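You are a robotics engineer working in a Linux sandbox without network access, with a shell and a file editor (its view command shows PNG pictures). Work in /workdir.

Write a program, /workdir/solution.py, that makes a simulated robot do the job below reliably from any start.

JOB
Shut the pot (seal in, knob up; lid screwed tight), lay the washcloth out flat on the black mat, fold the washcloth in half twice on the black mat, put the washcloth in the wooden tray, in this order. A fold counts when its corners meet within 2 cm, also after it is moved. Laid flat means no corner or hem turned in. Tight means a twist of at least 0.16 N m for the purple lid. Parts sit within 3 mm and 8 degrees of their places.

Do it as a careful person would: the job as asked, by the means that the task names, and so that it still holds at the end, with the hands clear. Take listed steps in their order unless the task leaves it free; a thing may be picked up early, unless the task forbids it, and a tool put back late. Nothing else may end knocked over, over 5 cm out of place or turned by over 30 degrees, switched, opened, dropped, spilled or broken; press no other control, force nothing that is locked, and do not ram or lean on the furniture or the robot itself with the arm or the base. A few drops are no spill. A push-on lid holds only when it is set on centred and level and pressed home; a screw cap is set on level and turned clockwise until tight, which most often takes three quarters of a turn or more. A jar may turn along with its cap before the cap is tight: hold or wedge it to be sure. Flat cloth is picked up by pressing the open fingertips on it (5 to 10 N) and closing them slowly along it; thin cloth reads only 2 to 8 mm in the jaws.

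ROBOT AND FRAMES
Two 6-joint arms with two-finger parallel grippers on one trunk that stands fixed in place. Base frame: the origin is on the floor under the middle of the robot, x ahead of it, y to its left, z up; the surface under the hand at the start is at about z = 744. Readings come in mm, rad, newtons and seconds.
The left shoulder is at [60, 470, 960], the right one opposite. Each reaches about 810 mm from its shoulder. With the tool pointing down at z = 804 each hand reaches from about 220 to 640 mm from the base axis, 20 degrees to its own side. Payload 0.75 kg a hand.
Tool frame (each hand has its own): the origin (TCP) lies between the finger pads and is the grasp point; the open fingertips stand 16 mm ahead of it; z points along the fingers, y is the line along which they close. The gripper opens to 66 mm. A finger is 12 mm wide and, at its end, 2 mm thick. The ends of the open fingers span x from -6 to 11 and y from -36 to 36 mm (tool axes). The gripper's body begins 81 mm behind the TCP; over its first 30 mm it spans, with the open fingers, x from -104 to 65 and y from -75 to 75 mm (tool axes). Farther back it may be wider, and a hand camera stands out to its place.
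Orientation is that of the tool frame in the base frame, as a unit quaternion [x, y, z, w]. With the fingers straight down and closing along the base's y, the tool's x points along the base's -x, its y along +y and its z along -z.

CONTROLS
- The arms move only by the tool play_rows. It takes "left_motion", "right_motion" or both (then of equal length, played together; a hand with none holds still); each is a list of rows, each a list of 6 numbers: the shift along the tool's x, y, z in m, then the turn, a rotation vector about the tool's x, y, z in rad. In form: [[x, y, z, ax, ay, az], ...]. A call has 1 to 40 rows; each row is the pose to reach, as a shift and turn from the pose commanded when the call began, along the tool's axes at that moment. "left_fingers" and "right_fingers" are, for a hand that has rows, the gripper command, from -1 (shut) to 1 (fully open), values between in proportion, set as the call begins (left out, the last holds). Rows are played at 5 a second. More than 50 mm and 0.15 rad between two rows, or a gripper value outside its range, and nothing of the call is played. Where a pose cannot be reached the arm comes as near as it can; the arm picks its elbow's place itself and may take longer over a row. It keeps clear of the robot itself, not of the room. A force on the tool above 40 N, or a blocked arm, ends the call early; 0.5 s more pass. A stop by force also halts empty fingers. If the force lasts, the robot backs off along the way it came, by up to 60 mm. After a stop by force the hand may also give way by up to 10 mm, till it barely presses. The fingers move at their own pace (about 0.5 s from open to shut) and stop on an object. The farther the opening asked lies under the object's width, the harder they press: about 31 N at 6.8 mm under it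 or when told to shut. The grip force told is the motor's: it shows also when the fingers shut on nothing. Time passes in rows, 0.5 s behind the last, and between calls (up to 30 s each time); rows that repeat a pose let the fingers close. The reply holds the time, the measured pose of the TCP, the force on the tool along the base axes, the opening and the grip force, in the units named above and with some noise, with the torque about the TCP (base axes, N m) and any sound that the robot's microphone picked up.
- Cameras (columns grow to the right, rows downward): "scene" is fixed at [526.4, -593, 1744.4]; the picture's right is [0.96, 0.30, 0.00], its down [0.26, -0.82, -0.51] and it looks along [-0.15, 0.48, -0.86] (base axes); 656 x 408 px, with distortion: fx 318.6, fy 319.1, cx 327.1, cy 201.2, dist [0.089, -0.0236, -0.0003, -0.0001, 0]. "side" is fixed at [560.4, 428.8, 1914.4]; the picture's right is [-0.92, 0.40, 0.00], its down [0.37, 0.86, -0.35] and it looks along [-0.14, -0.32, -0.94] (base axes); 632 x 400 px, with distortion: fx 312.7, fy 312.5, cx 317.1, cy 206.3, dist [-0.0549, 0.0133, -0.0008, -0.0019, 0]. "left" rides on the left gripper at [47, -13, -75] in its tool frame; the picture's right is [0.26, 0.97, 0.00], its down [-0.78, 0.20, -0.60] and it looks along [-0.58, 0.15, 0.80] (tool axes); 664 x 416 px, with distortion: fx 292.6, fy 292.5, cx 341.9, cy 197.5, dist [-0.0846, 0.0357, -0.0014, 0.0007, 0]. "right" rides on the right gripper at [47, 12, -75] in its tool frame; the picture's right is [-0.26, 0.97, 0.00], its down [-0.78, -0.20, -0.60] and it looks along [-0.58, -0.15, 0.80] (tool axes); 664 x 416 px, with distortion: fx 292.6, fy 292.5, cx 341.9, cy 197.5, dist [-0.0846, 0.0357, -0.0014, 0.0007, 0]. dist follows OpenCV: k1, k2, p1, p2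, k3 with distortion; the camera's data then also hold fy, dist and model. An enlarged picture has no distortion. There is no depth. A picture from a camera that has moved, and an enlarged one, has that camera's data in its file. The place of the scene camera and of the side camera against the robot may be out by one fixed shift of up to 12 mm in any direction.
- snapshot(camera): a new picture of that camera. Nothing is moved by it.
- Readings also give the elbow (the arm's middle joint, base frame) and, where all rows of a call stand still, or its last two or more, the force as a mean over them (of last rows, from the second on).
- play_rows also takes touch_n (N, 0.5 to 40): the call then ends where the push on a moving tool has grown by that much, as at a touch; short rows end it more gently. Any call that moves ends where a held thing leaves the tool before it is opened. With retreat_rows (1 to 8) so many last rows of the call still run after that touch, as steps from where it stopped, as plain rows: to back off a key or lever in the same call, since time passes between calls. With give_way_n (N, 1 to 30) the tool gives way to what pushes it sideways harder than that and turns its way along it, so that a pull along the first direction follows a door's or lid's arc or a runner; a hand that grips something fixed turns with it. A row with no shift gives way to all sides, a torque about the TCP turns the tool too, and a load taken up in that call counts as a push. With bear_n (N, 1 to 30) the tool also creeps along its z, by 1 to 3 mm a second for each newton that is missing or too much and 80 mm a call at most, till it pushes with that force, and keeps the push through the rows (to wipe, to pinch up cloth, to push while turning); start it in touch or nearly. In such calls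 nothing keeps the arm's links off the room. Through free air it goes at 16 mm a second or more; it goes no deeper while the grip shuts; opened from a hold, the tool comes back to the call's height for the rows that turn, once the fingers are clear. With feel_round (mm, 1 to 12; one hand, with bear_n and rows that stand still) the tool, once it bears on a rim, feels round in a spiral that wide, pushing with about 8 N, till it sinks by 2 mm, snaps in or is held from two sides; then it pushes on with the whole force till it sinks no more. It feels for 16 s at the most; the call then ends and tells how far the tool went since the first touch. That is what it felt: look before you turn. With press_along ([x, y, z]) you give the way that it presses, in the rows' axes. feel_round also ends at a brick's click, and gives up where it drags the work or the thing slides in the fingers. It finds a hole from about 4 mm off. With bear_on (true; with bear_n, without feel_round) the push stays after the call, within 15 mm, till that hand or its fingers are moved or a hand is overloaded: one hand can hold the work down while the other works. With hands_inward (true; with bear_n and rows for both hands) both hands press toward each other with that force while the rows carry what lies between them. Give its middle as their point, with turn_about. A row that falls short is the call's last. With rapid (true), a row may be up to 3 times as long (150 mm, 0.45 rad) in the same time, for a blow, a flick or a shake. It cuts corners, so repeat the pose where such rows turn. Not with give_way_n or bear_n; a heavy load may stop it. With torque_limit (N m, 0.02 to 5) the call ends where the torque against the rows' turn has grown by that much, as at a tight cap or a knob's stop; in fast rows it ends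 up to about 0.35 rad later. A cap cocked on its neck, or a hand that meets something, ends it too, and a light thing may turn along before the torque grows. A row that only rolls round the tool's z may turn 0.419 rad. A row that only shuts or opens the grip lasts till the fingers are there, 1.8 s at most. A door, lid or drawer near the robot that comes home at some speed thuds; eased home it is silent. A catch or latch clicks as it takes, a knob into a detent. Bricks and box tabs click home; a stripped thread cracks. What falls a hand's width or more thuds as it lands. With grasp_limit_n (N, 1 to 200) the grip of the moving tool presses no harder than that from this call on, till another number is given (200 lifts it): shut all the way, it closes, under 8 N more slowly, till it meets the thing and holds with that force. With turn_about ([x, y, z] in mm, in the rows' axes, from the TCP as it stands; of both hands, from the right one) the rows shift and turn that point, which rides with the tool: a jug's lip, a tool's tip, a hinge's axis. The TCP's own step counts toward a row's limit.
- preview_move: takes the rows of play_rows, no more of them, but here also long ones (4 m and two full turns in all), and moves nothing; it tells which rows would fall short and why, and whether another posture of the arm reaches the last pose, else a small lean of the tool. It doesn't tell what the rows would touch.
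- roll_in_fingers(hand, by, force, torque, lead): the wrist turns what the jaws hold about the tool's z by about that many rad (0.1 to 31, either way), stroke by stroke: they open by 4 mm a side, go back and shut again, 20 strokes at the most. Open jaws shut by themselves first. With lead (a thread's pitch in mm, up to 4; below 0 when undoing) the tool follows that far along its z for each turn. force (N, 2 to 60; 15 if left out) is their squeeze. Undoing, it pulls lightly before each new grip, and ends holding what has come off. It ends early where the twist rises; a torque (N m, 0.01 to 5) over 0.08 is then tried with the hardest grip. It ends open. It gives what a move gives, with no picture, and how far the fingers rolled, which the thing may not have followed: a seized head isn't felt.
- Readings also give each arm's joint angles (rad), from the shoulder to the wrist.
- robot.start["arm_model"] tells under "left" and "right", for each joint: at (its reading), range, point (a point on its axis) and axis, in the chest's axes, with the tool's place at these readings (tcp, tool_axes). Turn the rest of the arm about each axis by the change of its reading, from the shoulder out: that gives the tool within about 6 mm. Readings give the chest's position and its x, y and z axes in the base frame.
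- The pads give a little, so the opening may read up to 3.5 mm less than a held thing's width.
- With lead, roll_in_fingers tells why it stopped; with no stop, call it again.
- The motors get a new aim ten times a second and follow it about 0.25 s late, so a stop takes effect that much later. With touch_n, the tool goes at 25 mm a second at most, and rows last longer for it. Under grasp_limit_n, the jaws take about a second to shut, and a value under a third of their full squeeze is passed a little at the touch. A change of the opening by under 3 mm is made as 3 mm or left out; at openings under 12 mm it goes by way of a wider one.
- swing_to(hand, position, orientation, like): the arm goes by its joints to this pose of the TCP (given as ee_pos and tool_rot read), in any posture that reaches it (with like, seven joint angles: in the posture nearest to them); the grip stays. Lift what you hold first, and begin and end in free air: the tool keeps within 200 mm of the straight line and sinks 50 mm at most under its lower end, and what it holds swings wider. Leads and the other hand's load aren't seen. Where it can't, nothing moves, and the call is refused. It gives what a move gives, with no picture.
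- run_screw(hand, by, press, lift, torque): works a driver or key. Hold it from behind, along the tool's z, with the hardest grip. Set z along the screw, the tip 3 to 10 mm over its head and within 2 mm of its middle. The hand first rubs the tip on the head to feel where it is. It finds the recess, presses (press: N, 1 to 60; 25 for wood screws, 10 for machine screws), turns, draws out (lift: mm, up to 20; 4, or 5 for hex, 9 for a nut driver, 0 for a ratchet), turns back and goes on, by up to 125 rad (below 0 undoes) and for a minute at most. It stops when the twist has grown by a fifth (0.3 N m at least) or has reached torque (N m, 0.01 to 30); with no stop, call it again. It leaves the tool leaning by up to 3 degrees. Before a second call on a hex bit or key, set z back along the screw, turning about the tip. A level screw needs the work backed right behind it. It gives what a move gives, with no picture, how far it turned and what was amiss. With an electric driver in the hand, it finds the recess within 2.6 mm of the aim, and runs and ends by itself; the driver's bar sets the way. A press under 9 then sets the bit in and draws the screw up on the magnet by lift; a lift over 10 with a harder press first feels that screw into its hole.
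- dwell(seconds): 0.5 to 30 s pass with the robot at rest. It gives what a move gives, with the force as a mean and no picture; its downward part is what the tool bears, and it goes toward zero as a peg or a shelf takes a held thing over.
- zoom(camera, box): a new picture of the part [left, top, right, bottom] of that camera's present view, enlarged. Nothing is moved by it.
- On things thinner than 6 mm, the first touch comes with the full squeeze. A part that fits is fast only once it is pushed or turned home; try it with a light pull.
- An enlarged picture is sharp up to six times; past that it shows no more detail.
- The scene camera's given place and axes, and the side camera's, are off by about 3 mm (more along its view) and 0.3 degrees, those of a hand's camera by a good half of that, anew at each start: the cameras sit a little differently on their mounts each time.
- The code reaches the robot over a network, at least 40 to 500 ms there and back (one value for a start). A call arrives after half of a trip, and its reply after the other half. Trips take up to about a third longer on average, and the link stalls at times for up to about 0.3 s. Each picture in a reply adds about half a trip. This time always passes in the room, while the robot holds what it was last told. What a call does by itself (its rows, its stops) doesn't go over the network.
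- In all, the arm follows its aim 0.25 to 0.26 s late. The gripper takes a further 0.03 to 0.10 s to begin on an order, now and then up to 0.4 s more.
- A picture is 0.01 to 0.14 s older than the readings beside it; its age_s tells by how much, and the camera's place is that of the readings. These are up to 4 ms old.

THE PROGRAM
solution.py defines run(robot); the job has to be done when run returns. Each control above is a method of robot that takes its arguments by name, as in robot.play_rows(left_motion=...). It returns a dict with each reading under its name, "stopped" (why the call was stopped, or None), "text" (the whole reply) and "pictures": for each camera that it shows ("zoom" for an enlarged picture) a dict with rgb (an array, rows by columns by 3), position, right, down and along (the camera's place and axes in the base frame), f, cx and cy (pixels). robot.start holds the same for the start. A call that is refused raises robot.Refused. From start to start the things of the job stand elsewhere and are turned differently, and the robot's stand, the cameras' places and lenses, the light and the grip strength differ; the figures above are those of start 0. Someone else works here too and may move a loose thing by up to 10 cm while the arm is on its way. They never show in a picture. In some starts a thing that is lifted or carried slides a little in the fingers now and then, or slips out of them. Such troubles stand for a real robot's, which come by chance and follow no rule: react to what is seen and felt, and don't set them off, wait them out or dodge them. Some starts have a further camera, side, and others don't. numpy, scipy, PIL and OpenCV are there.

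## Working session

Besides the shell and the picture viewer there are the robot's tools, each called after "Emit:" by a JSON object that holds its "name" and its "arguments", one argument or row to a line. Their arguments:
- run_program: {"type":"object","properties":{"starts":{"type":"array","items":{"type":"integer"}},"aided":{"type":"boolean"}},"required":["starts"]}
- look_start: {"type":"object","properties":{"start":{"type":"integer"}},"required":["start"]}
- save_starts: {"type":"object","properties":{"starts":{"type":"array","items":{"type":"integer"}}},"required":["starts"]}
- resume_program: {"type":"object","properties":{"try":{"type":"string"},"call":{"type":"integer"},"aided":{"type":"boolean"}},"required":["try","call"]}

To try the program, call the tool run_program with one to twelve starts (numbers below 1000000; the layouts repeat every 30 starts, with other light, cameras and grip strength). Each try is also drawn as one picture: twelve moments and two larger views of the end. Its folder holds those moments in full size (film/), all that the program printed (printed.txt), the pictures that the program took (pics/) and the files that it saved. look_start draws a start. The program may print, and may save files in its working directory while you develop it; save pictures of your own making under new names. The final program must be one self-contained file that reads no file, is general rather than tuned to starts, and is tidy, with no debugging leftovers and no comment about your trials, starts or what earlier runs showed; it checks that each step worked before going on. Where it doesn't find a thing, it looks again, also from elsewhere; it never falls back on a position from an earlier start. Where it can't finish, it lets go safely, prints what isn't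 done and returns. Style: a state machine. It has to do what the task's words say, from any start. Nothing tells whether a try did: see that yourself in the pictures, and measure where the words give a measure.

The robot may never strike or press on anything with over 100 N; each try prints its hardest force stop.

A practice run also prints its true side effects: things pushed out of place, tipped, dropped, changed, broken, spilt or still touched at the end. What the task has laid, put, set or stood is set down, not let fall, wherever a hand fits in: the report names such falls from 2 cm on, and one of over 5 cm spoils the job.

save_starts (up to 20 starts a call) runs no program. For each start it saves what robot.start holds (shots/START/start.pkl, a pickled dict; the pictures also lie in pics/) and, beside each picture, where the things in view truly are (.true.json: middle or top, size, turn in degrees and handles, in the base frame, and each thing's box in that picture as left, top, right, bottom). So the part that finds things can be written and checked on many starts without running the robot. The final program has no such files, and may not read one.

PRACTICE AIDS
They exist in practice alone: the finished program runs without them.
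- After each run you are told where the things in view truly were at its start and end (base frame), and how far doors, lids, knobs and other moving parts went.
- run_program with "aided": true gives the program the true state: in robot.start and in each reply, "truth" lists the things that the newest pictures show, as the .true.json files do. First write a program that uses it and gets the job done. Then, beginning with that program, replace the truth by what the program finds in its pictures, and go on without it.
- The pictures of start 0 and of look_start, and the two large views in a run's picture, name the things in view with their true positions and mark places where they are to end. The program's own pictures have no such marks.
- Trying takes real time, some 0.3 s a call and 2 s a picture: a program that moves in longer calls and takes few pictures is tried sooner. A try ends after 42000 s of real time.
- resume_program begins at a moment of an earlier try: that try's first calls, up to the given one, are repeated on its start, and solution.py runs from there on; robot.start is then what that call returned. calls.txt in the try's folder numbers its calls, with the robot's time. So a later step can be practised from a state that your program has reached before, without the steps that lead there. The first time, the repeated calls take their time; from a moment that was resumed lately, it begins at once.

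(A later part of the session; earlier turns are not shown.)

```bash
cd /workdir && cat src/60_clothview.py src/dev.py; cat tools/st9.py; python3 tools/st9.py 220 221 224
```

```text
CLOTH_SIDE = 296.0
CLOTH_THICKNESS = 1.5
CLOTH_Z = MAT_Z + CLOTH_THICKNESS
FIRST_STRIPE = 30.0
# The score from which on a bend of the outline is a corner of the hem.
TRUE_CORNER = 0.45
# The bluntness from which on a corner's tip stands up, and from which on it is turned in.
RAISED_TIP, TURNED_TIP = 20.0, 25.0


def yellowness(colour):
    return -0.5 * colour[..., 0] + 2 * colour[..., 1]


def cloth_masks(colour, step):
    """Where a plan shows cloth, and where it shows the cloth's white stripes."""
    blue, green, light = np.nan_to_num(colour).transpose(2, 0, 1)
    yellow = np.uint8((yellowness(colour) > 0.62) & (green > 0.11) & (light > -1.25))
    yellow = cv2.morphologyEx(yellow, cv2.MORPH_OPEN, disc(2 / step))
    total, weight = (cv2.GaussianBlur(np.float32(image), (0, 0), 6 / step) for image in (light * yellow, yellow))
    shaded = (np.abs(blue + 0.53) < 0.1) & (green > -0.02) & (light > total / (weight + 1e-6) - 0.3)
    white = ((light > -0.05) & (blue < -0.2) & ~is_wood(colour)) | shaded
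    white &= cv2.dilate(yellow, disc(12 / step)) > 0
    cloth = cv2.morphologyEx(yellow | white, cv2.MORPH_CLOSE, disc(7 / step))
    return cv2.morphologyEx(cloth, cv2.MORPH_OPEN, disc(2 / step)) > 0, (cloth > 0) & (yellow == 0)


def fit_line(points):
    """A point on the line, its direction from the first point to the last, and the largest miss."""
    middle = points.mean(axis=0)
    direction = np.linalg.svd(points - middle)[2][0]
    direction = direction * np.sign(direction @ (points[-1] - points[0]) + 1e-9)
    return middle, direction, np.abs((points - middle) @ across(direction)).max()


def crossing(a, along_a, b, along_b):
    return a + along_a * ((b - a) @ across(along_b)) / (along_a @ across(along_b) + 1e-9)


class Spot:
    """A place on a straight stretch of the cloth's rim, and the way into the cloth from there."""

    def __init__(self, place, inward):
        self.place, self.inward = place, inward

    @staticmethod
    def between(first, second):
        """The middle of the side that runs anticlockwise from one corner to the other."""
        return Spot((first.place + second.place) / 2, across(unit(second.place - first.place)))

    def seen_in(self, view):
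        """This spot, shifted in or out to where the rim lies in another view; None if that is not there."""
        offsets = view.outline[view.clear] - self.place
        depths = (offsets @ self.inward)[np.abs(offsets @ across(self.inward)) < 45]
        depths = depths[np.abs(depths) < 22]
        return Spot(self.place + np.median(depths) * self.inward, self.inward) if len(depths) > 8 else None


class Edge(Spot):
    """A place on the cloth's outline."""

    def __init__(self, view, index):
        super().__init__(view.along(index, 0), across(unit(view.along(index, 16) - view.along(index, -16))))

    def seen_in(self, view):
        """The same edge in another view; None if it is not there."""
        distances = np.linalg.norm(view.outline - self.place, axis=1)
        edges = (Edge(view, index) for index in np.argsort(distances) if view.clear[index] and distances[index] < 22)
        return next((edge for edge in edges if edge.inward @ self.inward > 0.7), None)


class Corner:
    """A sharp bend of the cloth's outline.

    Its score tells how much it is like a flat corner of the hem, striped which leg the stripes run along,
    and gap how much of its tip is missing."""

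    def __init__(self, view, index, span=np.arange(6, 35, 2)):
        lines = [fit_line(view.along(index, way * span)) for way in (1, -1)]
        self.view, self.index = view, index
        self.legs = np.array([line[1] for line in lines])
        self.angle = np.arccos(np.clip(self.legs[0] @ self.legs[1], -1, 1))
        self.inward = unit(self.legs.sum(axis=0))
        self.place = crossing(*lines[0][:2], *lines[1][:2])
        self.gap = float(np.linalg.norm(view.outline - self.place, axis=1).min())
        if self.gap > 25:
            self.place, self.gap = view.outline[index], 25.0
        self.hems = [view.straight_run(index, way) for way in (1, -1)]
        square = abs(self.angle - np.pi / 2) < 0.35 and max(line[2] for line in lines) < 4
        patterns = [self.pattern(view, *legs) for legs in (self.legs, self.legs[::-1])]
        self.score = max(patterns) if square else 0.0
        self.striped = int(np.argmax(patterns))

    def seen_in(self, view):
        """The nearest corner like this one in another view, a true one if there is any; None if the cloth is gone."""
        for corners in (view.true_corners, view.corners):
            near = [c for c in corners if length(c.place - self.place) < 32 and c.inward @ self.inward > 0.6]
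            if near:
                return min(near, key=lambda corner: length(corner.place - self.place))
        return self if np.linalg.norm(view.outline - self.place, axis=1).min() < 12 else None

    @property
    def tip(self):
        """The spot to scoop it by, across its very end."""
        return Spot(self.place + (self.gap - 6) * (6 < self.gap < 25) * self.inward, self.inward)

    def leg_along(self, way):
        return int(np.argmax(self.legs @ way))

    def beside(self, leg, distance=22.0):
        """The spot on one of its hems, this far from the tip."""
        normal = across(self.legs[leg])
        return Spot(self.place + distance * self.legs[leg], normal * np.sign(normal @ self.inward))

    def pattern(self, view, along, other):
        """The share of a stripe along one hem that is white, less the share of white beside it."""
        def white(offsets):
            places = self.place + np.arange(6, 43, 4)[:, None, None] * along + np.array(offsets)[:, None] * other
            return view.at(view.stripes, places).mean()

        return max(white(stripe + np.array([-2, 0, 2])) - 2 * white(stripe + np.array([-21, -17, -13, 13, 17]))
                   for stripe in FIRST_STRIPE + np.array([-3, 0, 3]))


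class SheetCorner(Corner):
    """The corner that lies farthest in a direction, from the hems' course beside it."""

    def __init__(self, view, direction):
        super().__init__(view, int(np.argmax(view.outline @ direction)), np.arange(16, 71, 2))

    def seen_in(self, view):
        """This corner, shifted to where its hems lie in another view; None if the cloth is gone."""
        offsets, normals, misses = view.outline[view.clear] - self.place, across(self.legs), []
        for leg, normal in zip(self.legs, normals):
            beside = (offsets @ normal)[(np.abs(offsets @ leg - 32) < 16) & (np.abs(offsets @ normal) < 14)]
            if len(beside) < 5:
                return self if np.linalg.norm(view.outline - self.place, axis=1).min() < 15 else None
            misses.append(np.median(beside))
        shifted = copy(self)
        shifted.place = self.place + np.linalg.lstsq(normals, misses, rcond=0.3)[0]
        return shifted


class ClothView:
    """The cloth as pictures show it from above: what all of them have as cloth at height z."""

    def __init__(self, plan, pictures, z=CLOTH_Z):
        self.plan = plan
        quiet, _DEV['nodump'] = _DEV.get('nodump'), True  # DEV
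        self.parts = [ClothView(plan, [picture], z) for picture in pictures] if len(pictures) > 1 else []
        _DEV['nodump'] = quiet  # DEV
        seen = np.array([plan.draw(picture, z, picture.hidden) < 0.5 for picture in pictures])
        masks, stripes = np.swapaxes([cloth_masks(plan.draw(picture, z), plan.step) for picture in pictures], 0, 1)
        self.stripes = ((stripes & seen).sum(axis=0) / np.maximum(seen.sum(axis=0), 1)).astype(np.float32)
        self.unseen = cv2.dilate((~seen.any(axis=0)).astype(np.float32), disc(4 / plan.step))
        mask = (masks & seen).any(axis=0) & (masks | ~seen).all(axis=0)
        contours = cv2.findContours(mask.astype(np.uint8), cv2.RETR_EXTERNAL, cv2.CHAIN_APPROX_NONE)[0]
        contour = max(contours, key=cv2.contourArea, default=None)
        self.area = 0.0 if contour is None else cv2.contourArea(contour) * plan.step ** 2
        self.found = self.area > 1200
        self.corners = []
        if self.found:
            self.mask = cv2.drawContours(np.zeros(plan.shape, np.uint8), [contour], -1, 1, -1) > 0
            self.middle = plan.xy[self.mask].mean(axis=0)
            self.trace(plan.place(contour[:, 0]))
            self.corners = [Corner(self, index) for index in self.bends()]
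        if not quiet: dump_view(self, pictures, seen, z)  # DEV

    def trace(self, points):
        """The outline, a point every 2 mm, anticlockwise."""
        if (across(points - self.middle) * (np.roll(points, -1, axis=0) - points)).sum() < 0:
            points = points[::-1]
        points = np.mean([np.roll(points, k, axis=0) for k in range(-1, 2)], axis=0)
        run = np.r_[0, np.cumsum(np.linalg.norm(np.diff(points, axis=0, append=points[:1]), axis=1))]
        marks = np.arange(0, run[-1], 2.0)
        self.outline = np.column_stack([np.interp(marks, run[:-1], c, period=run[-1]) for c in points.T])
        self.clear = self.at(self.unseen, self.outline[None])[0] < 0.5

    def at(self, image, places):
        cells = self.plan.cell(places).astype(np.float32)
        return cv2.remap(image, cells[..., 0], cells[..., 1], cv2.INTER_LINEAR, borderMode=cv2.BORDER_REPLICATE)

    def along(self, index, distance):
        return self.outline[(index + np.round(np.asarray(distance) / 2).astype(int)) % len(self.outline)]

    def bends(self):
        """Where the outline is in clear view and turns outwards most sharply."""
        ahead = unit(np.roll(self.outline, -10, axis=0) - self.outline)
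        behind = unit(self.outline - np.roll(self.outline, 10, axis=0))
        bend = np.arctan2((across(behind) * ahead).sum(axis=1), (behind * ahead).sum(axis=1))
        near = range(-10, 11)
        sharpest = bend >= np.max([np.roll(bend, k) for k in near], axis=0)
        return np.flatnonzero(sharpest & (bend > 0.8) & np.all([np.roll(self.clear, k) for k in near], axis=0))

    def straight_run(self, index, way):
        """How far the outline runs on from a corner without a kink."""
        for distance in range(24, int(CLOTH_SIDE), 6):
            first, last = (self.along(index, way * np.array([start, start + 16])) for start in (8, distance))
            if (unit(first[1] - first[0]) @ unit(last[1] - last[0]) < 0.9
                    or not self.clear[(index + way * (distance + 16) // 2) % len(self.clear)]):
                break
        return distance + 6

    def bluntness(self, place, inward):
        """How broad the corner at place is 5 mm behind its very end, in the picture that shows it sharpest."""
        widths = []
        for part in (part for part in self.parts if part.found):
            distances = np.linalg.norm(part.outline - place, axis=1)
            if distances.min() < 20 and part.clear[distances < 20].all():
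                near = part.outline[distances < 40]
                widths.append(np.ptp((near @ across(inward))[near @ inward < (near @ inward).min() + 5]))
        return min(widths, default=0.0)

    def top_tip(self, corner):
        """The tip of a folded cloth's top layer, from where its first stripe ends. corner's axes point outwards."""
        run, found = np.arange(-90.0, 35.0), []
        for (along, out), nearest in zip((corner.axes, corner.axes[::-1]), (-6, 24)):
            for slope in np.arange(-0.42, 0.43, 0.03):
                way, side = unit(along + slope * out), unit(out - slope * along)
                lines = corner.centre + np.arange(nearest - 68, nearest)[:, None, None] * side + run[:, None] * way
                white = self.at(self.stripes, lines)
                shares = np.convolve(white[:, run < -25].mean(axis=1), np.bartlett(13), "same")
                best = np.argmax(shares)
                end = lines[best, np.argmax(np.cumsum(white[best] - 0.6))]
                found.append((shares[best], end + (FIRST_STRIPE - 4) * side))
        return max(found, key=lambda tip: tip[0])[1]

    @property
    def true_corners(self):
        """The corners of the hem that show in this view or in one of its pictures, the clearest first."""
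        found = []
        for corner in sorted(chain(self.corners, *(part.corners for part in self.parts)), key=lambda c: -c.score):
            if corner.score > TRUE_CORNER and all(length(corner.place - other.place) > 20 for other in found):
                found.append(corner)
        return found

    def likely_corners(self, direction):
        """All that may be a corner: true corners, other bends, and the outline's far end in this direction."""
        return self.true_corners + self.corners + [SheetCorner(self, direction)]


class Sheet:
    """The outline taken as a four-sided sheet: its corners anticlockwise from the far left, its sides and its fill."""

    def __init__(self, view):
        angle = wrap(np.radians(cv2.minAreaRect(view.outline.astype(np.float32))[2]), np.pi / 2)
        self.corners = [SheetCorner(view, heading(angle + (2 * k + 1) * np.pi / 4)) for k in range(4)]
        self.far_left, self.near_left, self.near_right, self.far_right = self.corners
        self.places = np.array([corner.place for corner in self.corners])
        self.middle, self.turn = self.places.mean(axis=0), angle
        self.sides = np.linalg.norm(self.places - np.roll(self.places, -1, axis=0), axis=1)
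        self.fill = view.area / max(cv2.contourArea(self.places.astype(np.float32)), 1.0)
        self.gaps = np.array([corner.gap for corner in self.corners])
        self.shown, self.share = view.clear.mean(), view.area / CLOTH_SIDE ** 2
        self.bluntness = {corner: view.bluntness(corner.place, unit(self.middle - corner.place))
                          for corner in self.corners}
        log("sheet", self.middle, "sides", self.sides, "fill %.3f" % self.fill, "gaps", self.gaps, "share %.3f" % self.share, "blunt", np.array(list(self.bluntness.values())).round(), "turn", np.degrees(angle))  # DEV

    def measures(self, depth, width, under, over, gap):
        """Whether it is a full rectangle of this depth and width, give or take."""
        misses = self.sides - [depth, width, depth, width]
        return bool(((-under < misses) & (misses < over) & (self.gaps < gap)).all()
                    and 0.93 < self.fill < 1.05 and self.shown > 0.85)


def hanging_length(picture, tip):
    """How far the cloth hangs down from tip; 0 if it does not."""
    step = 2.0
    sideways = at_height(across(unit((tip - picture.pose.p)[:2])), 0.0)
    drops, offsets = np.arange(0, tip[2] - MAT_Z, step), np.arange(-200, 201, step)
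    pixels = picture.project(tip - drops[:, None, None] * UP + offsets[:, None] * sideways)
    cloth = cloth_masks(picture.sample(pixels), step)[0]
    labels = cv2.connectedComponents(cloth.astype(np.uint8))[1]
    below = labels[(drops > 20) & (drops < 120)][:, np.abs(offsets) < 50]
    dump('hang', picture.sample(pixels, picture.rgb.astype(np.float32)) * (0.6 + 0.4 * cloth[..., None]))  # DEV
< truncated lines 276-344 >
....array(TRUTH['washcloth']['own_corners']) + rig.off  # DEV
def note_mat(rig, mat): rig.off = np.r_[mat.centre - TRUTH['black mat']['top'][:2], 0] if 'black mat' in TRUTH else np.zeros(3); log('mat', mat.centre, np.degrees(mat.yaw), 'off', rig.off)  # DEV
def corner_error(rig, p):  # DEV
    if 'washcloth' not in TRUTH: return None  # DEV
    d = p - true_corners(rig)[:, :2]; return d[np.argmin(np.linalg.norm(d, axis=1))]  # DEV
def hang_truth(rig, tip):  # DEV
    if 'washcloth' in TRUTH: c = true_corners(rig); return 'true', round(tip[2] - c[:, 2].min()), 'held at', np.sort(np.linalg.norm(c - tip, axis=1)).round()  # DEV
def log_cloth(rig, look=False):  # DEV
    if 'washcloth' not in TRUTH: return  # DEV
    if look: show_hands(rig, 'end', 90)  # DEV
    c = true_corners(rig); t = TRUTH['washcloth']; d = np.linalg.norm(c[:, None] - c, axis=2)  # DEV
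    line = ('cloth', (c - [0, 0, MAT_Z]).round(0).astype(int).tolist(), 'open', t['lies_open'], 'top', t['top_z'] - MAT_Z, 'pairs %.0f all %.0f' % (min(max(d[0, 1], d[2, 3]), max(d[0, 3], d[1, 2])), d.max()))  # DEV
    if line != _DEV.get('line'): log(*line)  # DEV
    _DEV['line'] = line  # DEV
def show_hands(rig, name, half):  # DEV
    if not PARAMS.get('peek'): return  # DEV
    box = np.array([a.pose.tip + [x * half, y * half * .5, z] for a in rig.arms for x in (-1, 1) for y in (-1, 1) for z in (MAT_Z - a.pose.tip[2], 0)])  # DEV
    dump(name, rig.look_at('scene', box).rgb)  # DEV
def peek(rig, arms):  # DEV
    if not PARAMS.get('peek'): return  # DEV
    ims = []  # DEV
    for a in arms:  # DEV
        box = np.array([a.pose.tip + a.pose.R @ [x * 20, y * 32, 0] for x in (-1, 1) for y in (-1, 1)]); ims.append(cv2.resize(rig.look_at(a.name, box).rgb, (332, 208)))  # DEV
    dump('peek', np.hstack(ims)); log_cloth(rig)  # DEV
def rel(rig, what):  # DEV
    if 'washcloth' not in TRUTH or not PARAMS.get('peek'): return  # DEV
    rig.look('scene', [300, 180, 360, 220]); c = true_corners(rig) - [0, 0, MAT_Z]  # DEV
    if not hasattr(rig, 'order') or what == 'flat':  # DEV
        if what != 'flat': return  # DEV
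        m = c.mean(0); rig.order = [int(np.argmax((c - m)[:, :2] @ d)) for d in ([1, -1], [-1, -1], [-1, 1], [1, 1])]  # DEV
    c = c[rig.order]; r = lambda v: str(v.round().astype(int).tolist()).replace(' ', ''); d = np.linalg.norm(c[:, None] - c, axis=2)  # DEV
    if what == 'flat' or d[0, 1] < 80: log('REL', what, *(rig.order if what == 'flat' else ()), 'BR', r(c[0]), 'TR-BR', r(c[1] - c[0]), 'BL', r(c[3]), 'TL-BL', r(c[2] - c[3]), *(('BL-BR', r(c[3] - c[0]), 'ALL %.1f' % d.max(), 'xy %.1f' % np.linalg.norm(c[:, None, :2] - c[:, :2], axis=2).max()) if d.max() < 100 else ()))  # DEV
def shots(rig, name, places, half=45):  # DEV
    if not PARAMS.get('peek'): return  # DEV
    boxes = [np.array([[p[0] + a * half, p[1] + b * half, z] for a in (-1, 1) for b in (-1, 1) for z in (744, 770)]) for p in places]  # DEV
    dump(name, np.hstack([cv2.resize(rig.look_at('scene', box).rgb[:, 120:540], (250, 247)) for box in boxes]))  # DEV
def corner_shots(cloth, cameras, z):  # DEV
    rig = cloth.rig; c = cloth.sheet.far_left; box = at_height(Plan(c.place + 45 * c.inward, 70, 10).xy.reshape(-1, 2), z)  # DEV
    ps = [rig.look_at(camera, box) for camera in cameras]; log('CORNER', [p.number for p in ps], c.place, z)  # DEV
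def enter_state(job, state):  # DEV
    log('STATE', state, job.entered[state] + 1)  # DEV
    if state in ('look_into_pot', 'press_seal', 'centre_seal', 'set_lid_on', 'turn_lid') or (state == 'find_cloth' and not job.entered[state]):  # DEV
        for n in ('body butter pot', 'white seal', 'purple lid'):  # DEV
            if n in TRUTH: t = TRUTH[n]; log('  T', n[-4:], t.get('centre'), 'yaw', t.get('yaw'), 'tilt', t.get('tilt'), t.get('foot_top_z'))  # DEV
    if state in PARAMS.get('halt_at', ()) and _DEV.get('begun') or _DEV['t'] - _DEV['t_first'] > PARAMS.get('halt_time', 1e9): raise Halt(state)  # DEV
    _DEV['begun'] = True  # DEV
    if PARAMS.get('checkpoints') and state not in ('survey', 'look_into_pot', 'press_seal', 'judge_cloth', 'look_into_tray', 'turn_lid'): ck(job, state)  # DEV
def ck(job, state):  # DEV
    r = job.rig.call('dwell', seconds=0.5); name = '%03d_%s' % (_DEV['calls'], state); checkpoint(name, (job, state))  # DEV
    open('ck.idx', 'a').write(repr((name, r['time'], list(r['left_ee_pos']) + list(r['right_ee_pos']))) + '\n')  # DEV
def note_trouble(job, state, trouble):  # DEV
    log('TROUBLE', state, trouble)  # DEV
    if PARAMS.get('peek'): dump('trouble', job.rig.look('scene').rgb); log_cloth(job.rig)  # DEV
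    if state in PARAMS.get('halt_trouble', ()): raise Halt(state)  # DEV
def skip_pot(job):  # DEV
    job.cloth = ClothWork(job.rig, job.pot.mat, np.array(TRUTH['body butter pot']['centre']) + job.rig.off); return 'find_cloth'  # DEV
def variant():  # DEV
    import glob, os  # DEV
    Q = eval(open('/workdir/queue.txt').read())  # DEV
    n = len(set(os.path.basename(d)[:3] for d in glob.glob('/workdir/runs/*') if os.path.basename(d)[:3] >= Q[0] and os.path.exists(d + '/log.txt') and os.path.realpath(d) != os.path.realpath('.')))  # DEV
    log('VAR', n, Q[1 + n]); return Q[1 + n]  # DEV
def dev_run(robot):  # DEV
    import glob, os  # DEV
    _DEV['robot'] = robot; _DEV['keep'] = PARAMS.get('keep', True); s = robot.start; _DEV['t_first'] = s.get('time', 0)  # DEV
    try:  # DEV
        if s.get('time', 0) < 1:  # DEV
            note_reply('start', {}, s); _DEV['calls'] = 0; job, state = Job(robot), 'survey'  # DEV
        else:  # DEV
            here = np.r_[s['left_ee_pos'], s['right_ee_pos']]  # DEV
            found = [(abs(t - s['time']) + np.abs(here - p).max(), os.path.dirname(f) + '/ck_%s.pkl' % n) for f in glob.glob('/workdir/runs/*/ck.idx') for n, t, p in map(eval, open(f))]  # DEV
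            job, state = restore(PARAMS.get('ck') or min(found)[1]); _DEV['t'] = s['time']; log('resumed', min(found))  # DEV
            if PARAMS.get('ck'):  # DEV
                for a in job.rig.arms: a.read(s); a.strain = np.zeros(6)  # DEV
        if job.cloth is not None: job.cloth.leeway = getattr(job.cloth, 'leeway', 0)  # DEV
        if PARAMS.get('queue'): PARAMS.update(variant())  # DEV
        for k, v in PARAMS.items():  # DEV
            if k in F: F[k] = v  # DEV
            if '.' in k: setattr(globals()[k.split('.')[0]], k.split('.')[1], v)  # DEV
        if 'experiment' in globals(): return experiment(job)  # DEV
        job.run(PARAMS.get('state', state)); log('END steps', job.steps_done)  # DEV
    except Halt as h: log('HALT', h)  # DEV
    except Exception: log(traceback.format_exc()); print('EXC')  # DEV
    finally: finish_dev()  # DEV
import glob,re,sys,numpy as np
a=np.array([[np.cos(.25),np.sin(.25),0],[-np.sin(.25),np.cos(.25),0],[0,0,1]])
num=lambda s: np.array([float(x) for x in s.split()])
def parse(l): return {k:np.array(eval(x),float) for k,x in re.findall(r' (BR|BL|TR-BR|TL-BL|BL-BR) (\[[^]]*\])',l)}
F=lambda v:','.join('%3.0f'%x for x in v)
out=[]
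for r in sys.argv[1:]:
  for f in sorted(glob.glob('runs/%s_*/log.txt'%r)):
    c={}
    for l in open(f):
        m=re.search(r'carried (\w+) ([\d.]+) \[(.*?)\] off \[(.*?)\]',l)
        if m: c[m.group(1)]=(m.group(2),num(m.group(3)),num(m.group(4)))
        m=re.search(r'shut (\w+) ([\d.]+)',l)
        if m: c['s'+m.group(1)]=m.group(2)
        if 'REL flat' in l: order=''.join(l.split()[4:8])
        if 'REL staggered' in l: s=parse(l)
        if 'REL pinched' in l: p=parse(l)
        if 'REL hang' in l: h=parse(l); hc=dict(c)
        if 'REL tail' in l:
            v=parse(l); t=a@v['TR-BR']
            out.append((t[1]-t[0],' '.join((f[5:-8].replace('start',''),l.split()[0][1:].rjust(4),order,'L',F(s['TL-BL'][:2]),'R',F(s['TR-BR'][:2]),'pin',F(p['TL-BL']),'o',hc['sright'],hc['right'][0],hc['left'][0],'sep %.0f'%np.linalg.norm(hc['left'][1]-hc['right'][1]),'tipL',F(a@(h['BL']-hc['left'][1])),'BR',F(a@(h['BR']-hc['left'][1])),'hang',F(a@h['TR-BR']),'t',F(t[:2])))))
for _,l in sorted(out): print(l)
224_157  231 2103 L  -8, 23 R   0,  5 pin  -1,  7,  5 o 2.2 2.2 2.2 sep 111 tipL  13,  2,  6 BR  28, -7,-284 hang   0,  8,  6 t   1,  1
221_140  250 1032 L  -8, 10 R   0, -4 pin  -3,  3, -3 o 2.1 1.9 2.6 sep 108 tipL  18,  6, 18 BR  30,-19,-274 hang   6,  6, -2 t   4,  4
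220_126  156 0123 L  -7, 25 R  -5,  8 pin  -5,  9,  6 o 2.3 2.3 2.5 sep 108 tipL  18,  4, 17 BR  31,  3,-273 hang   1, -2,  9 t  -4, -4
221_143 1220 3012 L -11, 15 R   9, -9 pin  -8,  2,  0 o 2.4 2.1 2.4 sep 113 tipL  11,  5, 12 BR   5,-17,-271 hang  16,  3, -6 t  15, 16
221_151  980 2301 L  -5, 14 R  -6, -2 pin   1,  2, -1 o 1.9 1.8 2.6 sep 110 tipL  13,  8, 18 BR  51, 12,-271 hang -12, 19,  4 t  -8, -7
220_129  152 2103 L  -5, 17 R  -2, -3 pin  -3,  6,  3 o 2.0 2.0 2.4 sep 107 tipL  15,  2, 10 BR  33,  0,-278 hang  -2, 26,  7 t  -3, -1
220_128  211 0123 L  -7, 27 R   0, -3 pin  -3,  2,  1 o 2.8 2.4 2.4 sep 109 tipL   6,  4, 12 BR   9,  0,-278 hang  -3, 10,  0 t  -3, -0
220_134  221 1230 L  -8, 15 R  -2, -4 pin  -1,  3, -2 o 1.9 1.9 2.6 sep 111 tipL  13,  6, 20 BR  34, -6,-269 hang   3,  3, -5 t   1,  5
220_135  139 3210 L  -9, 17 R   1, -7 pin  -1,  4, -1 o 2.1 1.8 2.7 sep 110 tipL  17,  4, 14 BR  25, -5,-272 hang   7,  2, -5 t   0,  4
221_146  288 1032 L  -7, 13 R  -2, -4 pin  -1,  3, -3 o 2.7 2.4 2.6 sep 105 tipL  15,  6, 18 BR  41,-11,-271 hang   2, 18, -2 t  -2,  3
224_154  484 2103 L  -6, 16 R  -4,  2 pin  -1,  5,  0 o 2.4 2.1 2.4 sep 103 tipL  20,  6, 17 BR  42,-25,-269 hang  -6, 11,  0 t  -4,  2
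221_148  690 2301 L  -8, 17 R  -3, -6 pin   1,  0, -2 o 2.2 2.0 2.6 sep 105 tipL  17,  4,  9 BR  26,-36,-277 hang  -5, 12, -4 t  -2,  4
221_149  239 0123 L  -7, 12 R  -2,  1 pin  -2,  3, -2 o 2.5 2.3 2.5 sep 107 tipL  15,  5, 17 BR  30,-13,-276 hang  -1,  8,  2 t  -5,  2
221_141  481 3210 L -22,  2 R  -1,-11 pin   1,  0, -3 o 2.8 2.2 2.2 sep 116 tipL   2,  8, 19 BR  29,-23,-267 hang  -1, 11,-10 t   1,  8
224_153  246 2103 L  -6, 19 R  -2, -1 pin  -1,  5,  0 o 2.0 2.0 2.5 sep 114 tipL  19,  5, 15 BR  37,-16,-277 hang  -5, 14,  1 t  -4,  3
224_157  772 1032 L  -5, 20 R  -1, -4 pin   2,  3,  2 o 3.0 2.2 2.2 sep 105 tipL   7,  6, 15 BR  21,-51,-267 hang  11, 27, -6 t  -4,  4
224_155  600 0321 L  -6, 13 R  -5, -1 pin  -1,  1, -1 o 2.0 1.9 2.5 sep 106 tipL  19,  5, 14 BR  53, -7,-273 hang  -4,  9,  1 t  -7,  2
220_124  189 1230 L -10, 19 R  -5, -1 pin   1,  0, -2 o 2.4 2.2 2.4 sep 113 tipL   4,  9, 23 BR  40,-20,-264 hang  -8, 17, -7 t  -4,  5
224_160  229 3012 L -10, 13 R  -2, -4 pin   3, -1, -6 o 2.6 2.3 2.5 sep 107 tipL  10,  7, 21 BR  40,-16,-267 hang  -3, 25, -5 t  -2,  7
224_158  328 0321 L  -9, 22 R  -5, -2 pin   0,  1, -1 o 2.2 2.1 2.5 sep 108 tipL  12,  7, 19 BR  46,-22,-267 hang -10, 10, -4 t  -5,  4
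221_142  417 1230 L  -7, 15 R  -1, -3 pin  -4,  0, -2 o 2.6 2.4 2.6 sep 116 tipL   9, 10, 24 BR  40,-30,-264 hang  -4,  0, -6 t  -2,  8
224_164  268 1230 L  -7, 25 R  -1, -3 pin  -7,  7, 10 o 2.0 2.0 2.5 sep 106 tipL  24,  3,  6 BR  41, -6,-267 hang  -6,  2, -7 t  -5,  5
221_143 1019 3012 L  -8, 15 R  -4, -8 pin  -1,  1, -2 o 2.8 2.1 2.4 sep 111 tipL  15,  9, 17 BR  20,-15,-265 hang   5,  6,-11 t   8, 19
221_144  278 0123 L  -8, 14 R  -1,  1 pin   1,  2, -2 o 2.6 1.9 2.4 sep 112 tipL  16,  3, 11 BR  26,-19,-279 hang -10,  5, -3 t  -6,  6
221_143  261 3012 L  -7, 19 R  -2, -1 pin  -3,  2,  0 o 2.4 2.1 2.4 sep 110 tipL  17, 11, 20 BR  30,-47,-266 hang   5, 45, -7 t  -3,  9
221_147  255 3012 L  -5, 10 R   1, -7 pin   1, -1, -3 o 3.1 2.2 2.6 sep 109 tipL  14,  9, 20 BR  54,-38,-265 hang   7, 34, -6 t  -1, 12
224_163  237 1032 L -11, 19 R   0, -2 pin  -2,  1, -2 o 2.2 2.0 2.3 sep 110 tipL  10,  9, 22 BR  34,-18,-268 hang  -1,  9, -4 t  -4,  9
220_137  378 0321 L   1,  9 R  -7, -5 pin   2,  1, -4 o 2.4 2.2 2.4 sep 101 tipL  14,  8, 21 BR  60,-11,-263 hang  -8, -3, -4 t  -8,  6
221_148  437 2103 L  -1, 24 R  -4, -2 pin  -1,  0, -3 o 2.2 2.0 2.4 sep 114 tipL  12,  2,  4 BR  -3,-47,-285 hang -12, 18, -7 t  -7,  7
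220_133  220 3012 L  -5, 10 R   0, -5 pin  -5,  0, -3 o 2.0 1.9 2.3 sep 107 tipL  14,  9, 21 BR  42,-14,-267 hang   1, 34, -6 t  -3, 12
224_159  790 0321 L  -4, 22 R  -1,  4 pin   1,  2,  0 o 2.2 2.2 2.8 sep 107 tipL  14,  7, 15 BR  27, -5,-277 hang  -3,  9,  3 t -13,  3
220_125  139 1032 L  -5,  4 R  -3, -5 pin   0, -2, -6 o 2.2 2.2 2.6 sep 111 tipL  12, 11, 22 BR  39, -8,-267 hang  -3,  7, -7 t  -5, 12
224_156  289 2301 L -11, 11 R  -5, -3 pin  -3,  0, -3 o 2.2 2.2 2.4 sep 107 tipL  11, 10, 22 BR  53,-23,-265 hang -11, 16, -8 t  -9,  9
220_125  335 2301 L  -2,  9 R  -4,  1 pin  -1,  2, -5 o 2.2 1.9 2.6 sep 106 tipL  15,  9, 23 BR  48, -3,-266 hang  -5,  9, -5 t -10,  8
221_145  340 3210 L  -6, 16 R  -4, -2 pin   3,  2, -5 o 1.9 1.8 2.3 sep 108 tipL  16,  7, 23 BR  66, -6,-260 hang -21, 29, -8 t -10,  8
220_123  225 3012 L  -3,  8 R  -7,-10 pin   4,  1, -8 o 2.1 1.9 2.5 sep 113 tipL  13,  9, 25 BR  59, -3,-257 hang -11, 13,-15 t  -5, 14
220_132  138 0123 L  -4, 10 R  -6, -1 pin   0,  1, -5 o 2.2 2.2 2.2 sep 111 tipL  13,  9, 23 BR  51,-15,-266 hang  -7, -0, -4 t -10, 11
221_148  240 0123 L  -4, 19 R  -4, -5 pin   2, -1, -4 o 2.2 2.0 2.6 sep 118 tipL   8,  7, 14 BR  12,-12,-276 hang  -6,  1, -6 t -10, 11
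221_152  593 3210 L  -8, 17 R  -3, -6 pin   0,  1, -2 o 1.9 1.9 2.6 sep 110 tipL  10,  7, 20 BR  17, -3,-266 hang   4,  6,-10 t  -4, 17
221_147  539 3012 L  -7, 19 R  14,-17 pin  -2,  0, -3 o 2.6 2.2 2.4 sep 112 tipL  16, 10, 20 BR  48,-31,-250 hang   8, 31,-19 t  -9, 12
220_120  303 3210 L  -5, 14 R  -4, -5 pin   2,  2, -6 o 1.9 1.9 2.6 sep 108 tipL  13,  9, 25 BR  37,-12,-261 hang   0,  8,-11 t  -9, 14
221_151  305 2301 L  -3, 13 R  -4, -4 pin   2,  2, -1 o 1.9 1.8 2.4 sep 114 tipL  11, 10, 22 BR  51, 15,-260 hang  -2, 19, -8 t -11, 12
224_162  362 2301 L -10, 19 R  -3,  0 pin   1, -2, -5 o 2.0 2.0 2.4 sep 104 tipL  17,  9, 22 BR  58,-48,-261 hang  -7, 17,-10 t -11, 12
221_152  302 3210 L  -5, 15 R  -4, -4 pin   2,  1, -5 o 1.9 1.9 2.6 sep 108 tipL  10,  7, 21 BR  29,  4,-266 hang  -3,  2,-10 t  -7, 18
224_154  329 1230 L  -8, 19 R  -3,  1 pin  -1,  0, -3 o 4.5 2.4 2.4 sep 113 tipL   9,  9, 21 BR  57,-16,-262 hang -12,  1, -7 t -15, 10
221_143  525 2301 L   0, 17 R   0,  0 pin   4,  0, -9 o 2.4 2.1 2.4 sep 108 tipL  13,  8, 17 BR  21,  1,-273 hang  -4,  1, -8 t -14, 13
224_159  267 2301 L  -8, 18 R  -1, -3 pin   0,  1,  0 o 2.2 2.2 2.5 sep 107 tipL  10,  4, 11 BR  14, -5,-277 hang  12,  7, -1 t  -9, 19
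224_155  230 1032 L  -8, 11 R  -1, -3 pin  13, -3,-13 o 2.4 2.1 2.4 sep 108 tipL   4, 10, 29 BR  46,-32,-254 hang  -3, 12,-18 t -10, 18
224_157  511 1230 L -10, 17 R  -2,  0 pin   7,  0, -9 o 3.4 2.1 2.4 sep 110 tipL   3, 14, 30 BR  49,-25,-254 hang -11,-10,-10 t -13, 16
221_141  250 3012 L -26,-21 R  -4, -8 pin -20,-21,-36 o 2.5 2.2 2.8 sep 112 tipL   6, 13, 31 BR  33,-42,-255 hang   0, 21,-17 t -10, 20
221_143  706 0321 L  -5, 18 R  -3, -1 pin   1, -1, -4 o 2.4 2.1 2.8 sep 110 tipL  18,  6, 13 BR  10, 10,-277 hang  -3, -1,-10 t -14, 19
```

```bash
cd /workdir && cat mk; ls exp | tail -20; for s in 153 154 155 156 157 158 159 160 162 163 164; do echo $s $(ls runs/224_start$s | grep fold_twice); done; for s in 120 123 125 132 133; do echo $s $(ls runs/220_start$s | grep fold_twice); done; for s in 141 143 145 147 148 151 152; do echo $s $(ls runs/221_start$s | grep fold_twice); done; uptime; nproc
```

```text
#!/bin/bash
# dev build: mk 'key=value, ...' [extra files]
cd /workdir; P="$1"; shift
(cat src/10_geometry.py src/dev.py src/[2-9]*.py "$@"; echo "PARAMS.update(dict($P))  # DEV") > solution.py; python3 -m py_compile solution.py
s5.py
s6.py
seal_resume.py
t1.py
t2.py
u1.py
u2.py
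v1.py
v2.py
v3.py
w1.py
w2.py
x1.py
x2.py
x3.py
x4.py
x5.py
y1.py
z1.py
z2.py
153 ck_215_fold_twice.pkl
154 ck_298_fold_twice.pkl ck_453_fold_twice.pkl
155 ck_199_fold_twice.pkl ck_569_fold_twice.pkl
156 ck_258_fold_twice.pkl
157 ck_200_fold_twice.pkl ck_480_fold_twice.pkl ck_741_fold_twice.pkl
158 ck_297_fold_twice.pkl
159 ck_236_fold_twice.pkl ck_759_fold_twice.pkl
160 ck_198_fold_twice.pkl
162 ck_331_fold_twice.pkl
163 ck_206_fold_twice.pkl
164 ck_237_fold_twice.pkl
120 ck_272_fold_twice.pkl
123 ck_194_fold_twice.pkl
125 ck_108_fold_twice.pkl ck_304_fold_twice.pkl
132 ck_107_fold_twice.pkl
133 ck_189_fold_twice.pkl
141 ck_219_fold_twice.pkl ck_450_fold_twice.pkl
143 ck_1189_fold_twice.pkl ck_230_fold_twice.pkl ck_494_fold_twice.pkl ck_675_fold_twice.pkl ck_859_fold_twice.pkl ck_988_fold_twice.pkl
145 ck_309_fold_twice.pkl
147 ck_224_fold_twice.pkl ck_508_fold_twice.pkl
148 ck_209_fold_twice.pkl ck_406_fold_twice.pkl ck_659_fold_twice.pkl
151 ck_274_fold_twice.pkl ck_949_fold_twice.pkl
152 ck_271_fold_twice.pkl ck_562_fold_twice.pkl
 10:40:53 up  8:45,  0 users,  load average: 0.05, 0.14, 0.11
2
```

```bash
cd /workdir && cat src/30_arm.py
```

```text
class Arm:
    """One arm: its geometry, its calibration and the play that friction gives its joints."""

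    PLAY = np.array([1.2, 10.5, 6.5, 0.8, 3.2, 2.4]) / 1000
    STIFFNESS = np.array([72, 265, 227, 47, 78, 12]) * 1000.0
    # Joint offsets, sag, shoulder shift, link lengths, and the camera mount's turn and shift.
    SPREAD = np.r_[0.02, 0.015, 0.015, 0.06, 0.06, 0.08, [0.008] * 3, 10, 10, 5, 2.5, 2.5, [0.005] * 3, [1.5] * 3]
    # How far the wrist may be from the shoulder and the elbow behind it, and how far a low hand must be ahead of it.
    STRETCH, ELBOW_ROOM, TRUNK_ROOM = 575.0, 100.0, 188.0
    BODY = np.array([[x, y, z] for x, y in ((-104, -35), (-104, 35), (65, -40), (65, 40), (0, -75), (0, 75))
                     for z in (-81, -140)], float)

    def __init__(self, name, start):
        model = start["arm_model"][name]
        points = np.array(model["point"], float)
        self.name = name
        self.side = 1.0 if name == LEFT else -1.0
        self.shoulder = np.array(start["chest position"]) + points[1]
        self.upper, self.fore = length(points[3] - points[1]), length(points[5] - points[3])
        self.hand = length(model["tcp"] - points[5])
        self.calibration = np.zeros(len(self.SPREAD))
        self.lag = np.zeros(6)
        self.strain = np.zeros(6)
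        self.fingers = None
        self.walls = np.full(2, np.inf)
        self.read(start)
        self.mount = self.reading.inverse() @ Picture(start["pictures"][name]).pose

    def read(self, reply):
        rotation = Rotation.from_quat(reply[self.name + "_tool_rot"]).as_matrix()
        self.reading = Pose(reply[self.name + "_ee_pos"], rotation)
        self.opening = reply[self.name + "_opening"]
        self.force = np.array(reply.get(self.name + "_mean force", reply[self.name + "_force"]))
        self.moment = np.array(reply[self.name + "_moment"])  # DEV

    @property
    def pose(self):
        return self.true_pose(self.reading)

    def wrist(self, pose):
        return pose.p - self.hand * pose.R[:, 2]

    def joints(self, pose):
        """The six joint axes, and a point on each, with the tool at this pose."""
        wrist = self.wrist(pose)
        span = wrist - self.shoulder
        pitch = unit([-span[1], span[0], 0.0])
        distance = min(length(span), self.upper + self.fore - 1)
        bend = np.arccos((self.upper ** 2 + distance ** 2 - self.fore ** 2) / (2 * self.upper * distance))
        elbow = self.shoulder + self.upper * turn(-bend * pitch) @ unit(span)
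        forearm = unit(wrist - elbow)
        axes = np.array([UP, pitch, pitch, forearm, unit(np.cross(forearm, pose.R[:, 2])), pose.R[:, 2]])
        return axes, np.array([self.shoulder, self.shoulder, elbow, wrist, wrist, wrist])

    def jacobian(self, pose):
        axes, points = self.joints(pose)
        return np.hstack([axes, np.cross(axes, pose.p - points)]).T

    def true_pose(self, reading, calibration=None, joints=None):
        x = self.calibration if calibration is None else calibration
        axes, points = joints or self.joints(reading)
        load = (points[3] + reading.p) / 2
        levers = (np.cross(load - points, -UP) * axes).sum(axis=1) / 400
        angles = x[:6] + np.array([0, x[6], x[7], x[8], x[8], 0]) * levers
        p, R = reading.p, reading.R
        for axis, point, angle in zip(axes[::-1], points[::-1], angles[::-1]):
            joint = turn(axis * angle)
            p, R = point + joint @ (p - point), joint @ R
        return Pose(p + x[9:12] + x[12] * unit(points[2] - points[1]) + x[13] * axes[3], R)

    def reading_for(self, pose, rounds=3):
        reading = pose
        for _ in range(rounds):
            reading = reading @ self.true_pose(reading).inverse() @ pose
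        return reading

    def true_mount(self, calibration=None):
        x = self.calibration if calibration is None else calibration
        return self.mount.twisted(x[14:20])

    def place_picture(self, picture):
        """Gives a picture from this hand its calibrated pose."""
        if not hasattr(picture, "reading"):
            picture.reading = picture.pose @ self.mount.inverse()
        picture.tool = self.true_pose(picture.reading)
        picture.pose = picture.tool @ self.true_mount()

    def calibrate(self, pictures, mat, reaches):
        """Fits the calibration to the mat's edges; returns how many edge points agree."""
        joints = [self.joints(picture.reading) for picture in pictures]
        for reach in reaches:
            matches = [mat.match_edge(picture, reach) for picture in pictures]

            def misses(x):
                mount = self.true_mount(x)
                return np.concatenate([match.misses(self.true_pose(match.picture.reading, x, j) @ mount)
                                       for match, j in zip(matches, joints)])

            self.calibration = robust_fit(misses, self.SPREAD, self.calibration, max(1.5, reach / 8), rounds=3)
            for picture in pictures:
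                self.place_picture(picture)
        errors = np.abs(misses(self.calibration))
        log("calibrate", self.name, len(errors), (errors < 1.5).sum(), np.median(errors).round(2), np.degrees(self.calibration[:9]), self.calibration[9:14], np.degrees(self.calibration[14:17]), self.calibration[17:])  # DEV
        return int((errors < 1.5).sum())

    def reaches(self, pose, stretch=STRETCH):
        body = pose.p + self.BODY @ pose.R.T
        if (length(self.wrist(pose) - self.shoulder) > stretch + 40
                or (body[:, :2] > self.walls - 8).any() or body[:, 2].min() < MAT_Z + 15):
            return False
        reading = self.reading_for(pose, 1)
        if reading.p[2] < MAT_Z + 140 and reading.p[0] - 120 * reading.R[0, 2] < self.shoulder[0] + self.TRUNK_ROOM:
            return False
        axes, points = self.joints(reading)
        elbow, span = points[2:4] - self.shoulder
        roll = np.arccos(np.clip(axes[4] @ reading.R[:, 1], -1, 1))
        bend, in_plane = np.arccos(axes[3] @ axes[5]), axes[4] @ axes[1]
        return (length(span) < stretch and length(span[:2]) > 120
                and elbow[2] > 0.185 * self.upper and elbow[:2] @ unit(span[:2]) > -self.ELBOW_ROOM
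                and (0.17 if in_plane > 0.85 else 0.3) < bend < 2.05 and roll < 2.8 and in_plane > 0.3)

    def balls(self):
        """Centres and radii of balls that fill the arm as it stands."""
        pose = self.pose
        points = self.joints(pose)[1]
        chain = [(points[1], 70), (points[2], 65), (points[3], 60), (pose.p - 120 * pose.R[:, 2], 105),
                 (pose.p - 45 * pose.R[:, 2], 55), (pose.tip, 8 + self.opening / 2)]
        return [(a + (b - a) * t, r + (s - r) * t)
                for (a, r), (b, s) in zip(chain, chain[1:]) for t in np.linspace(0, 1, 8)]

    def azimuth(self, point):
        return bearing(np.asarray(point)[:2] - self.shoulder[:2])

    def roll(self, pose):
        """The hand's yaw, were it not leaning, from the arm's own heading."""
        upright = turn(tilt_of(pose.R) * unit(np.cross(pose.R[:, 2], -UP))) @ pose.R
        return wrap(bearing(-upright[:, 0]) - self.azimuth(pose.p))

    def pushing(self, pose, force):
        """The pose to aim at for the soft joints to push with this force at the fingertips of pose."""
        jacobian = self.jacobian(pose)
        torques = jacobian.T @ np.r_[np.cross(pose.tip - pose.p, force), force]
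        return pose.twisted(jacobian @ (torques / self.STIFFNESS))

    @property
    def aim(self):
        """Where the hand would be if it touched nothing."""
        return self.true_pose(self.reading.twisted(self.strain))

    @property
    def command(self):
        """What the motors were last told, as a reading."""
        free = self.reading.twisted(self.strain)
        return free.twisted(self.jacobian(free) @ self.lag)

    def rows(self, poses):
        """Rows that lead through these poses, with each joint's play taken up, and the play that is left."""
        previous, command = self.reading.twisted(self.strain), self.command
        lag, rows = self.lag, [np.zeros(6)]
        for pose in poses:
            reading = self.reading_for(pose)
            jacobian = self.jacobian(reading)
            change = np.linalg.lstsq(jacobian, previous.twist_to(reading), rcond=None)[0]
            lag = np.clip(lag + change * self.PLAY / 0.0006, -self.PLAY, self.PLAY)
            row = command.inverse() @ reading.twisted(jacobian @ lag)
            spin = rotation_vector(row.R)
            spin += 2 * np.pi * unit(spin) * np.round((rows[-1][3:] - spin) @ unit(spin) / (2 * np.pi))
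            step = np.r_[row.p / 1000, spin] - rows[-1]
            rows.append(rows[-1] + step / max(1, length(step[:3]) / 0.049, length(step[3:]) / 0.147))
            previous = reading
        return np.round(rows[1:], 5).tolist(), lag


class Rig:
    """The robot: calibrated moves and pictures."""

    def __init__(self, robot):
        self.robot = robot
        self.left, self.right = Arm(LEFT, robot.start), Arm(RIGHT, robot.start)
        self.arms = (self.left, self.right)
        self.first = {name: Picture(data) for name, data in robot.start["pictures"].items()}
        self.fixed = {name: picture.pose for name, picture in self.first.items() if name not in (LEFT, RIGHT)}
        self.reply = robot.start

    def call(self, control, **arguments):
        try:
            self.reply = getattr(self.robot, control)(**arguments)
        except self.robot.Refused as refusal:
            raise Trouble(f"{control} was refused: {refusal}") from refusal
        note_reply(control, arguments, self.reply)  # DEV
        if LEFT + "_ee_pos" in self.reply:
            for arm in self.arms:
                arm.read(self.reply)
        return self.reply

    def play(self, paths, openings=None, touching=False, **options):
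        """Plays a pose a row for each arm in paths; returns why it stopped early, if it did."""
        count = max(len(path) for path in paths.values())
        for first in range(0, count, 40):
            arguments, lags, ends = dict(options), {}, {}
            for arm, path in paths.items():
                poses = (path + path[-1:] * (count - len(path)))[first:first + 40]
                arguments[arm.name + "_motion"], lags[arm] = arm.rows(poses)
                ends[arm] = arm.reading_for(poses[-1])
                if openings and arm in openings:
                    arguments[arm.name + "_fingers"] = float(np.clip(2 * openings[arm] / FULL_OPENING - 1, -1, 1))
            reply = self.call("play_rows", **arguments)
            stopped = reply["stopped"] or next((key for key in reply if "out of reach" in key), None)
            for arm in paths:
                note_lag(arm, lags[arm], ends[arm], paths[arm], touching or stopped)  # DEV
                if not stopped:
                    arm.lag, arm.strain = lags[arm], touching * arm.reading.twist_to(ends[arm])
                elif "row's line" in stopped:
                    arm.lag = lags[arm]
                else:
                    arm.lag, arm.strain = np.zeros(6), np.zeros(6)
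            if stopped:
                return stopped
        return None

    def move(self, goals, speed=170.0, rest=0, **options):
        """Leads each arm in straight legs through its goal or list of goals, all in step."""
        legs = {arm: [arm.aim] + (goal if isinstance(goal, list) else [goal]) for arm, goal in goals.items()}
        count = max(len(stops) for stops in legs.values())
        paths = {arm: [] for arm in goals}
        for k in range(1, count):
            starts = {arm: stops[min(k - 1, len(stops) - 1)] for arm, stops in legs.items()}
            twists = {arm: starts[arm].twist_to(stops[min(k, len(stops) - 1)]) for arm, stops in legs.items()}
            rows = max(max(length(t[3:]) / (speed / 5), length(t[:3]) / 0.12) for t in twists.values())
            rows = max(1, int(np.ceil(rows)))
            for arm in goals:
                paths[arm] += [starts[arm].twisted(twists[arm] * i / rows) for i in range(1, rows + 1)]
        return self.play({arm: path + path[-1:] * rest for arm, path in paths.items()}, **options)

    def settle(self, arm, pose, tolerance=1.2, **options):
        """Moves the hand to pose and corrects what it falls short by."""
        for _ in range(3):
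            stopped = self.move({arm: pose}, rest=2, **options)
            log("   settle", arm.pose.twist_to(pose)[3:], np.degrees(arm.pose.twist_to(pose)[:3]))  # DEV
            if stopped or length(arm.pose.p - pose.p) < tolerance:
                break
        return stopped

    def press(self, arm, pose, force):
        """Touches what the hand meets at about pose and presses straight down on it, till about that force is read."""
        stopped = self.move({arm: arm.pushing(pose, -2 * UP)}, speed=25, rest=2, touching=True)
        log("   press touch", arm.force, pose.twist_to(arm.pose)[3:])  # DEV
        pose, asked = pose.shifted((arm.pose.p[2] - pose.p[2]) * UP), 0.4 * force
        for _ in range(6):
            if stopped or force - arm.force[2] < 2.0:
                break
            stopped = self.move({arm: arm.pushing(pose, -asked * UP)}, speed=40, rest=2, touching=True)
            log("   press", asked, arm.force, pose.twist_to(arm.pose)[3:])  # DEV
            asked += 0.55 * (force - arm.force[2])
        return stopped

    def ease(self, arms):
        """Takes the push off without moving the hands."""
        motions = {}
        for arm in arms:
            row = arm.command.inverse() @ arm.reading
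            whole = np.r_[row.p / 1000, rotation_vector(row.R)]
            motions[arm.name + "_motion"] = [(whole * share).tolist() for share in (0.25, 0.5, 0.75, 1.0)]
            arm.lag, arm.strain = np.zeros(6), np.zeros(6)
        self.call("play_rows", **motions)

    def shut(self, arms, force=200, rows=3):
        """Shuts the fingers where they stand."""
        aims = {arm: arm.reading.twisted(arm.strain) for arm in arms}
        self.still(arms, rows, {arm: 0 for arm in arms}, grasp_limit_n=force)
        for arm in arms:
            arm.strain = arm.reading.twist_to(aims[arm])

    def still(self, arms, rows=1, openings=None, **options):
        """Rows that stand still, to work the fingers or to bear on something."""
        for arm in arms:
            options[arm.name + "_motion"] = [[0.0] * 6] * rows
            if openings and arm in openings:
                options[arm.name + "_fingers"] = float(np.clip(2 * openings[arm] / FULL_OPENING - 1, -1, 1))
        return self.call("play_rows", **options)["stopped"]

    def look(self, camera, box=None):
        """A picture, enlarged if a box is given, with its calibrated pose."""
        if box is None:
            data = self.call("snapshot", camera=camera)["pictures"][camera]
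        else:
            data = self.call("zoom", camera=camera, box=[int(round(v)) for v in box])["pictures"]["zoom"]
        picture = Picture(data, self.first[camera].table_colour)
        if camera in self.fixed:
            picture.pose = self.fixed[camera]
        else:
            getattr(self, camera).place_picture(picture)
        self.mark_hidden(camera, picture)
        note_picture(camera, picture)  # DEV
        return picture

    def mark_hidden(self, camera, picture):
        """Marks the pixels in which the robot itself shows."""
        picture.hidden = np.zeros(picture.rgb.shape[:2], np.float32)
        for arm in self.arms:
            if arm.name != camera:
                for centre, radius in arm.balls():
                    depth = (centre - picture.pose.p) @ picture.pose.R[:, 2]
                    if depth > radius:
                        pixel = picture.project(centre).astype(int).tolist()
                        cv2.circle(picture.hidden, pixel, int(picture.focal[0] * radius / depth), 1.0, -1)
            elif arm.fingers is not None and arm.opening > FULL_OPENING / 2:
                pixels = np.indices(picture.size).T
                whole = self.first[camera].project(picture.pose.p + picture.rays(pixels), picture.pose)
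                picture.hidden = np.fmax(picture.hidden, picture.sample(whole, arm.fingers))

    def look_at(self, camera, points):
        """The part of a camera's view that holds these points, enlarged."""
        first = self.first[camera]
        if camera in self.fixed:
            pose = self.fixed[camera]
        else:
            pose = getattr(self, camera).pose @ getattr(self, camera).true_mount()
        pixels = np.clip(first.project(points, pose), 0, first.size)
        low, high = pixels.min(axis=0), pixels.max(axis=0)
        if (high - low).min() < 12:
            return self.look(camera)
        return self.look(camera, np.r_[low, high])
```

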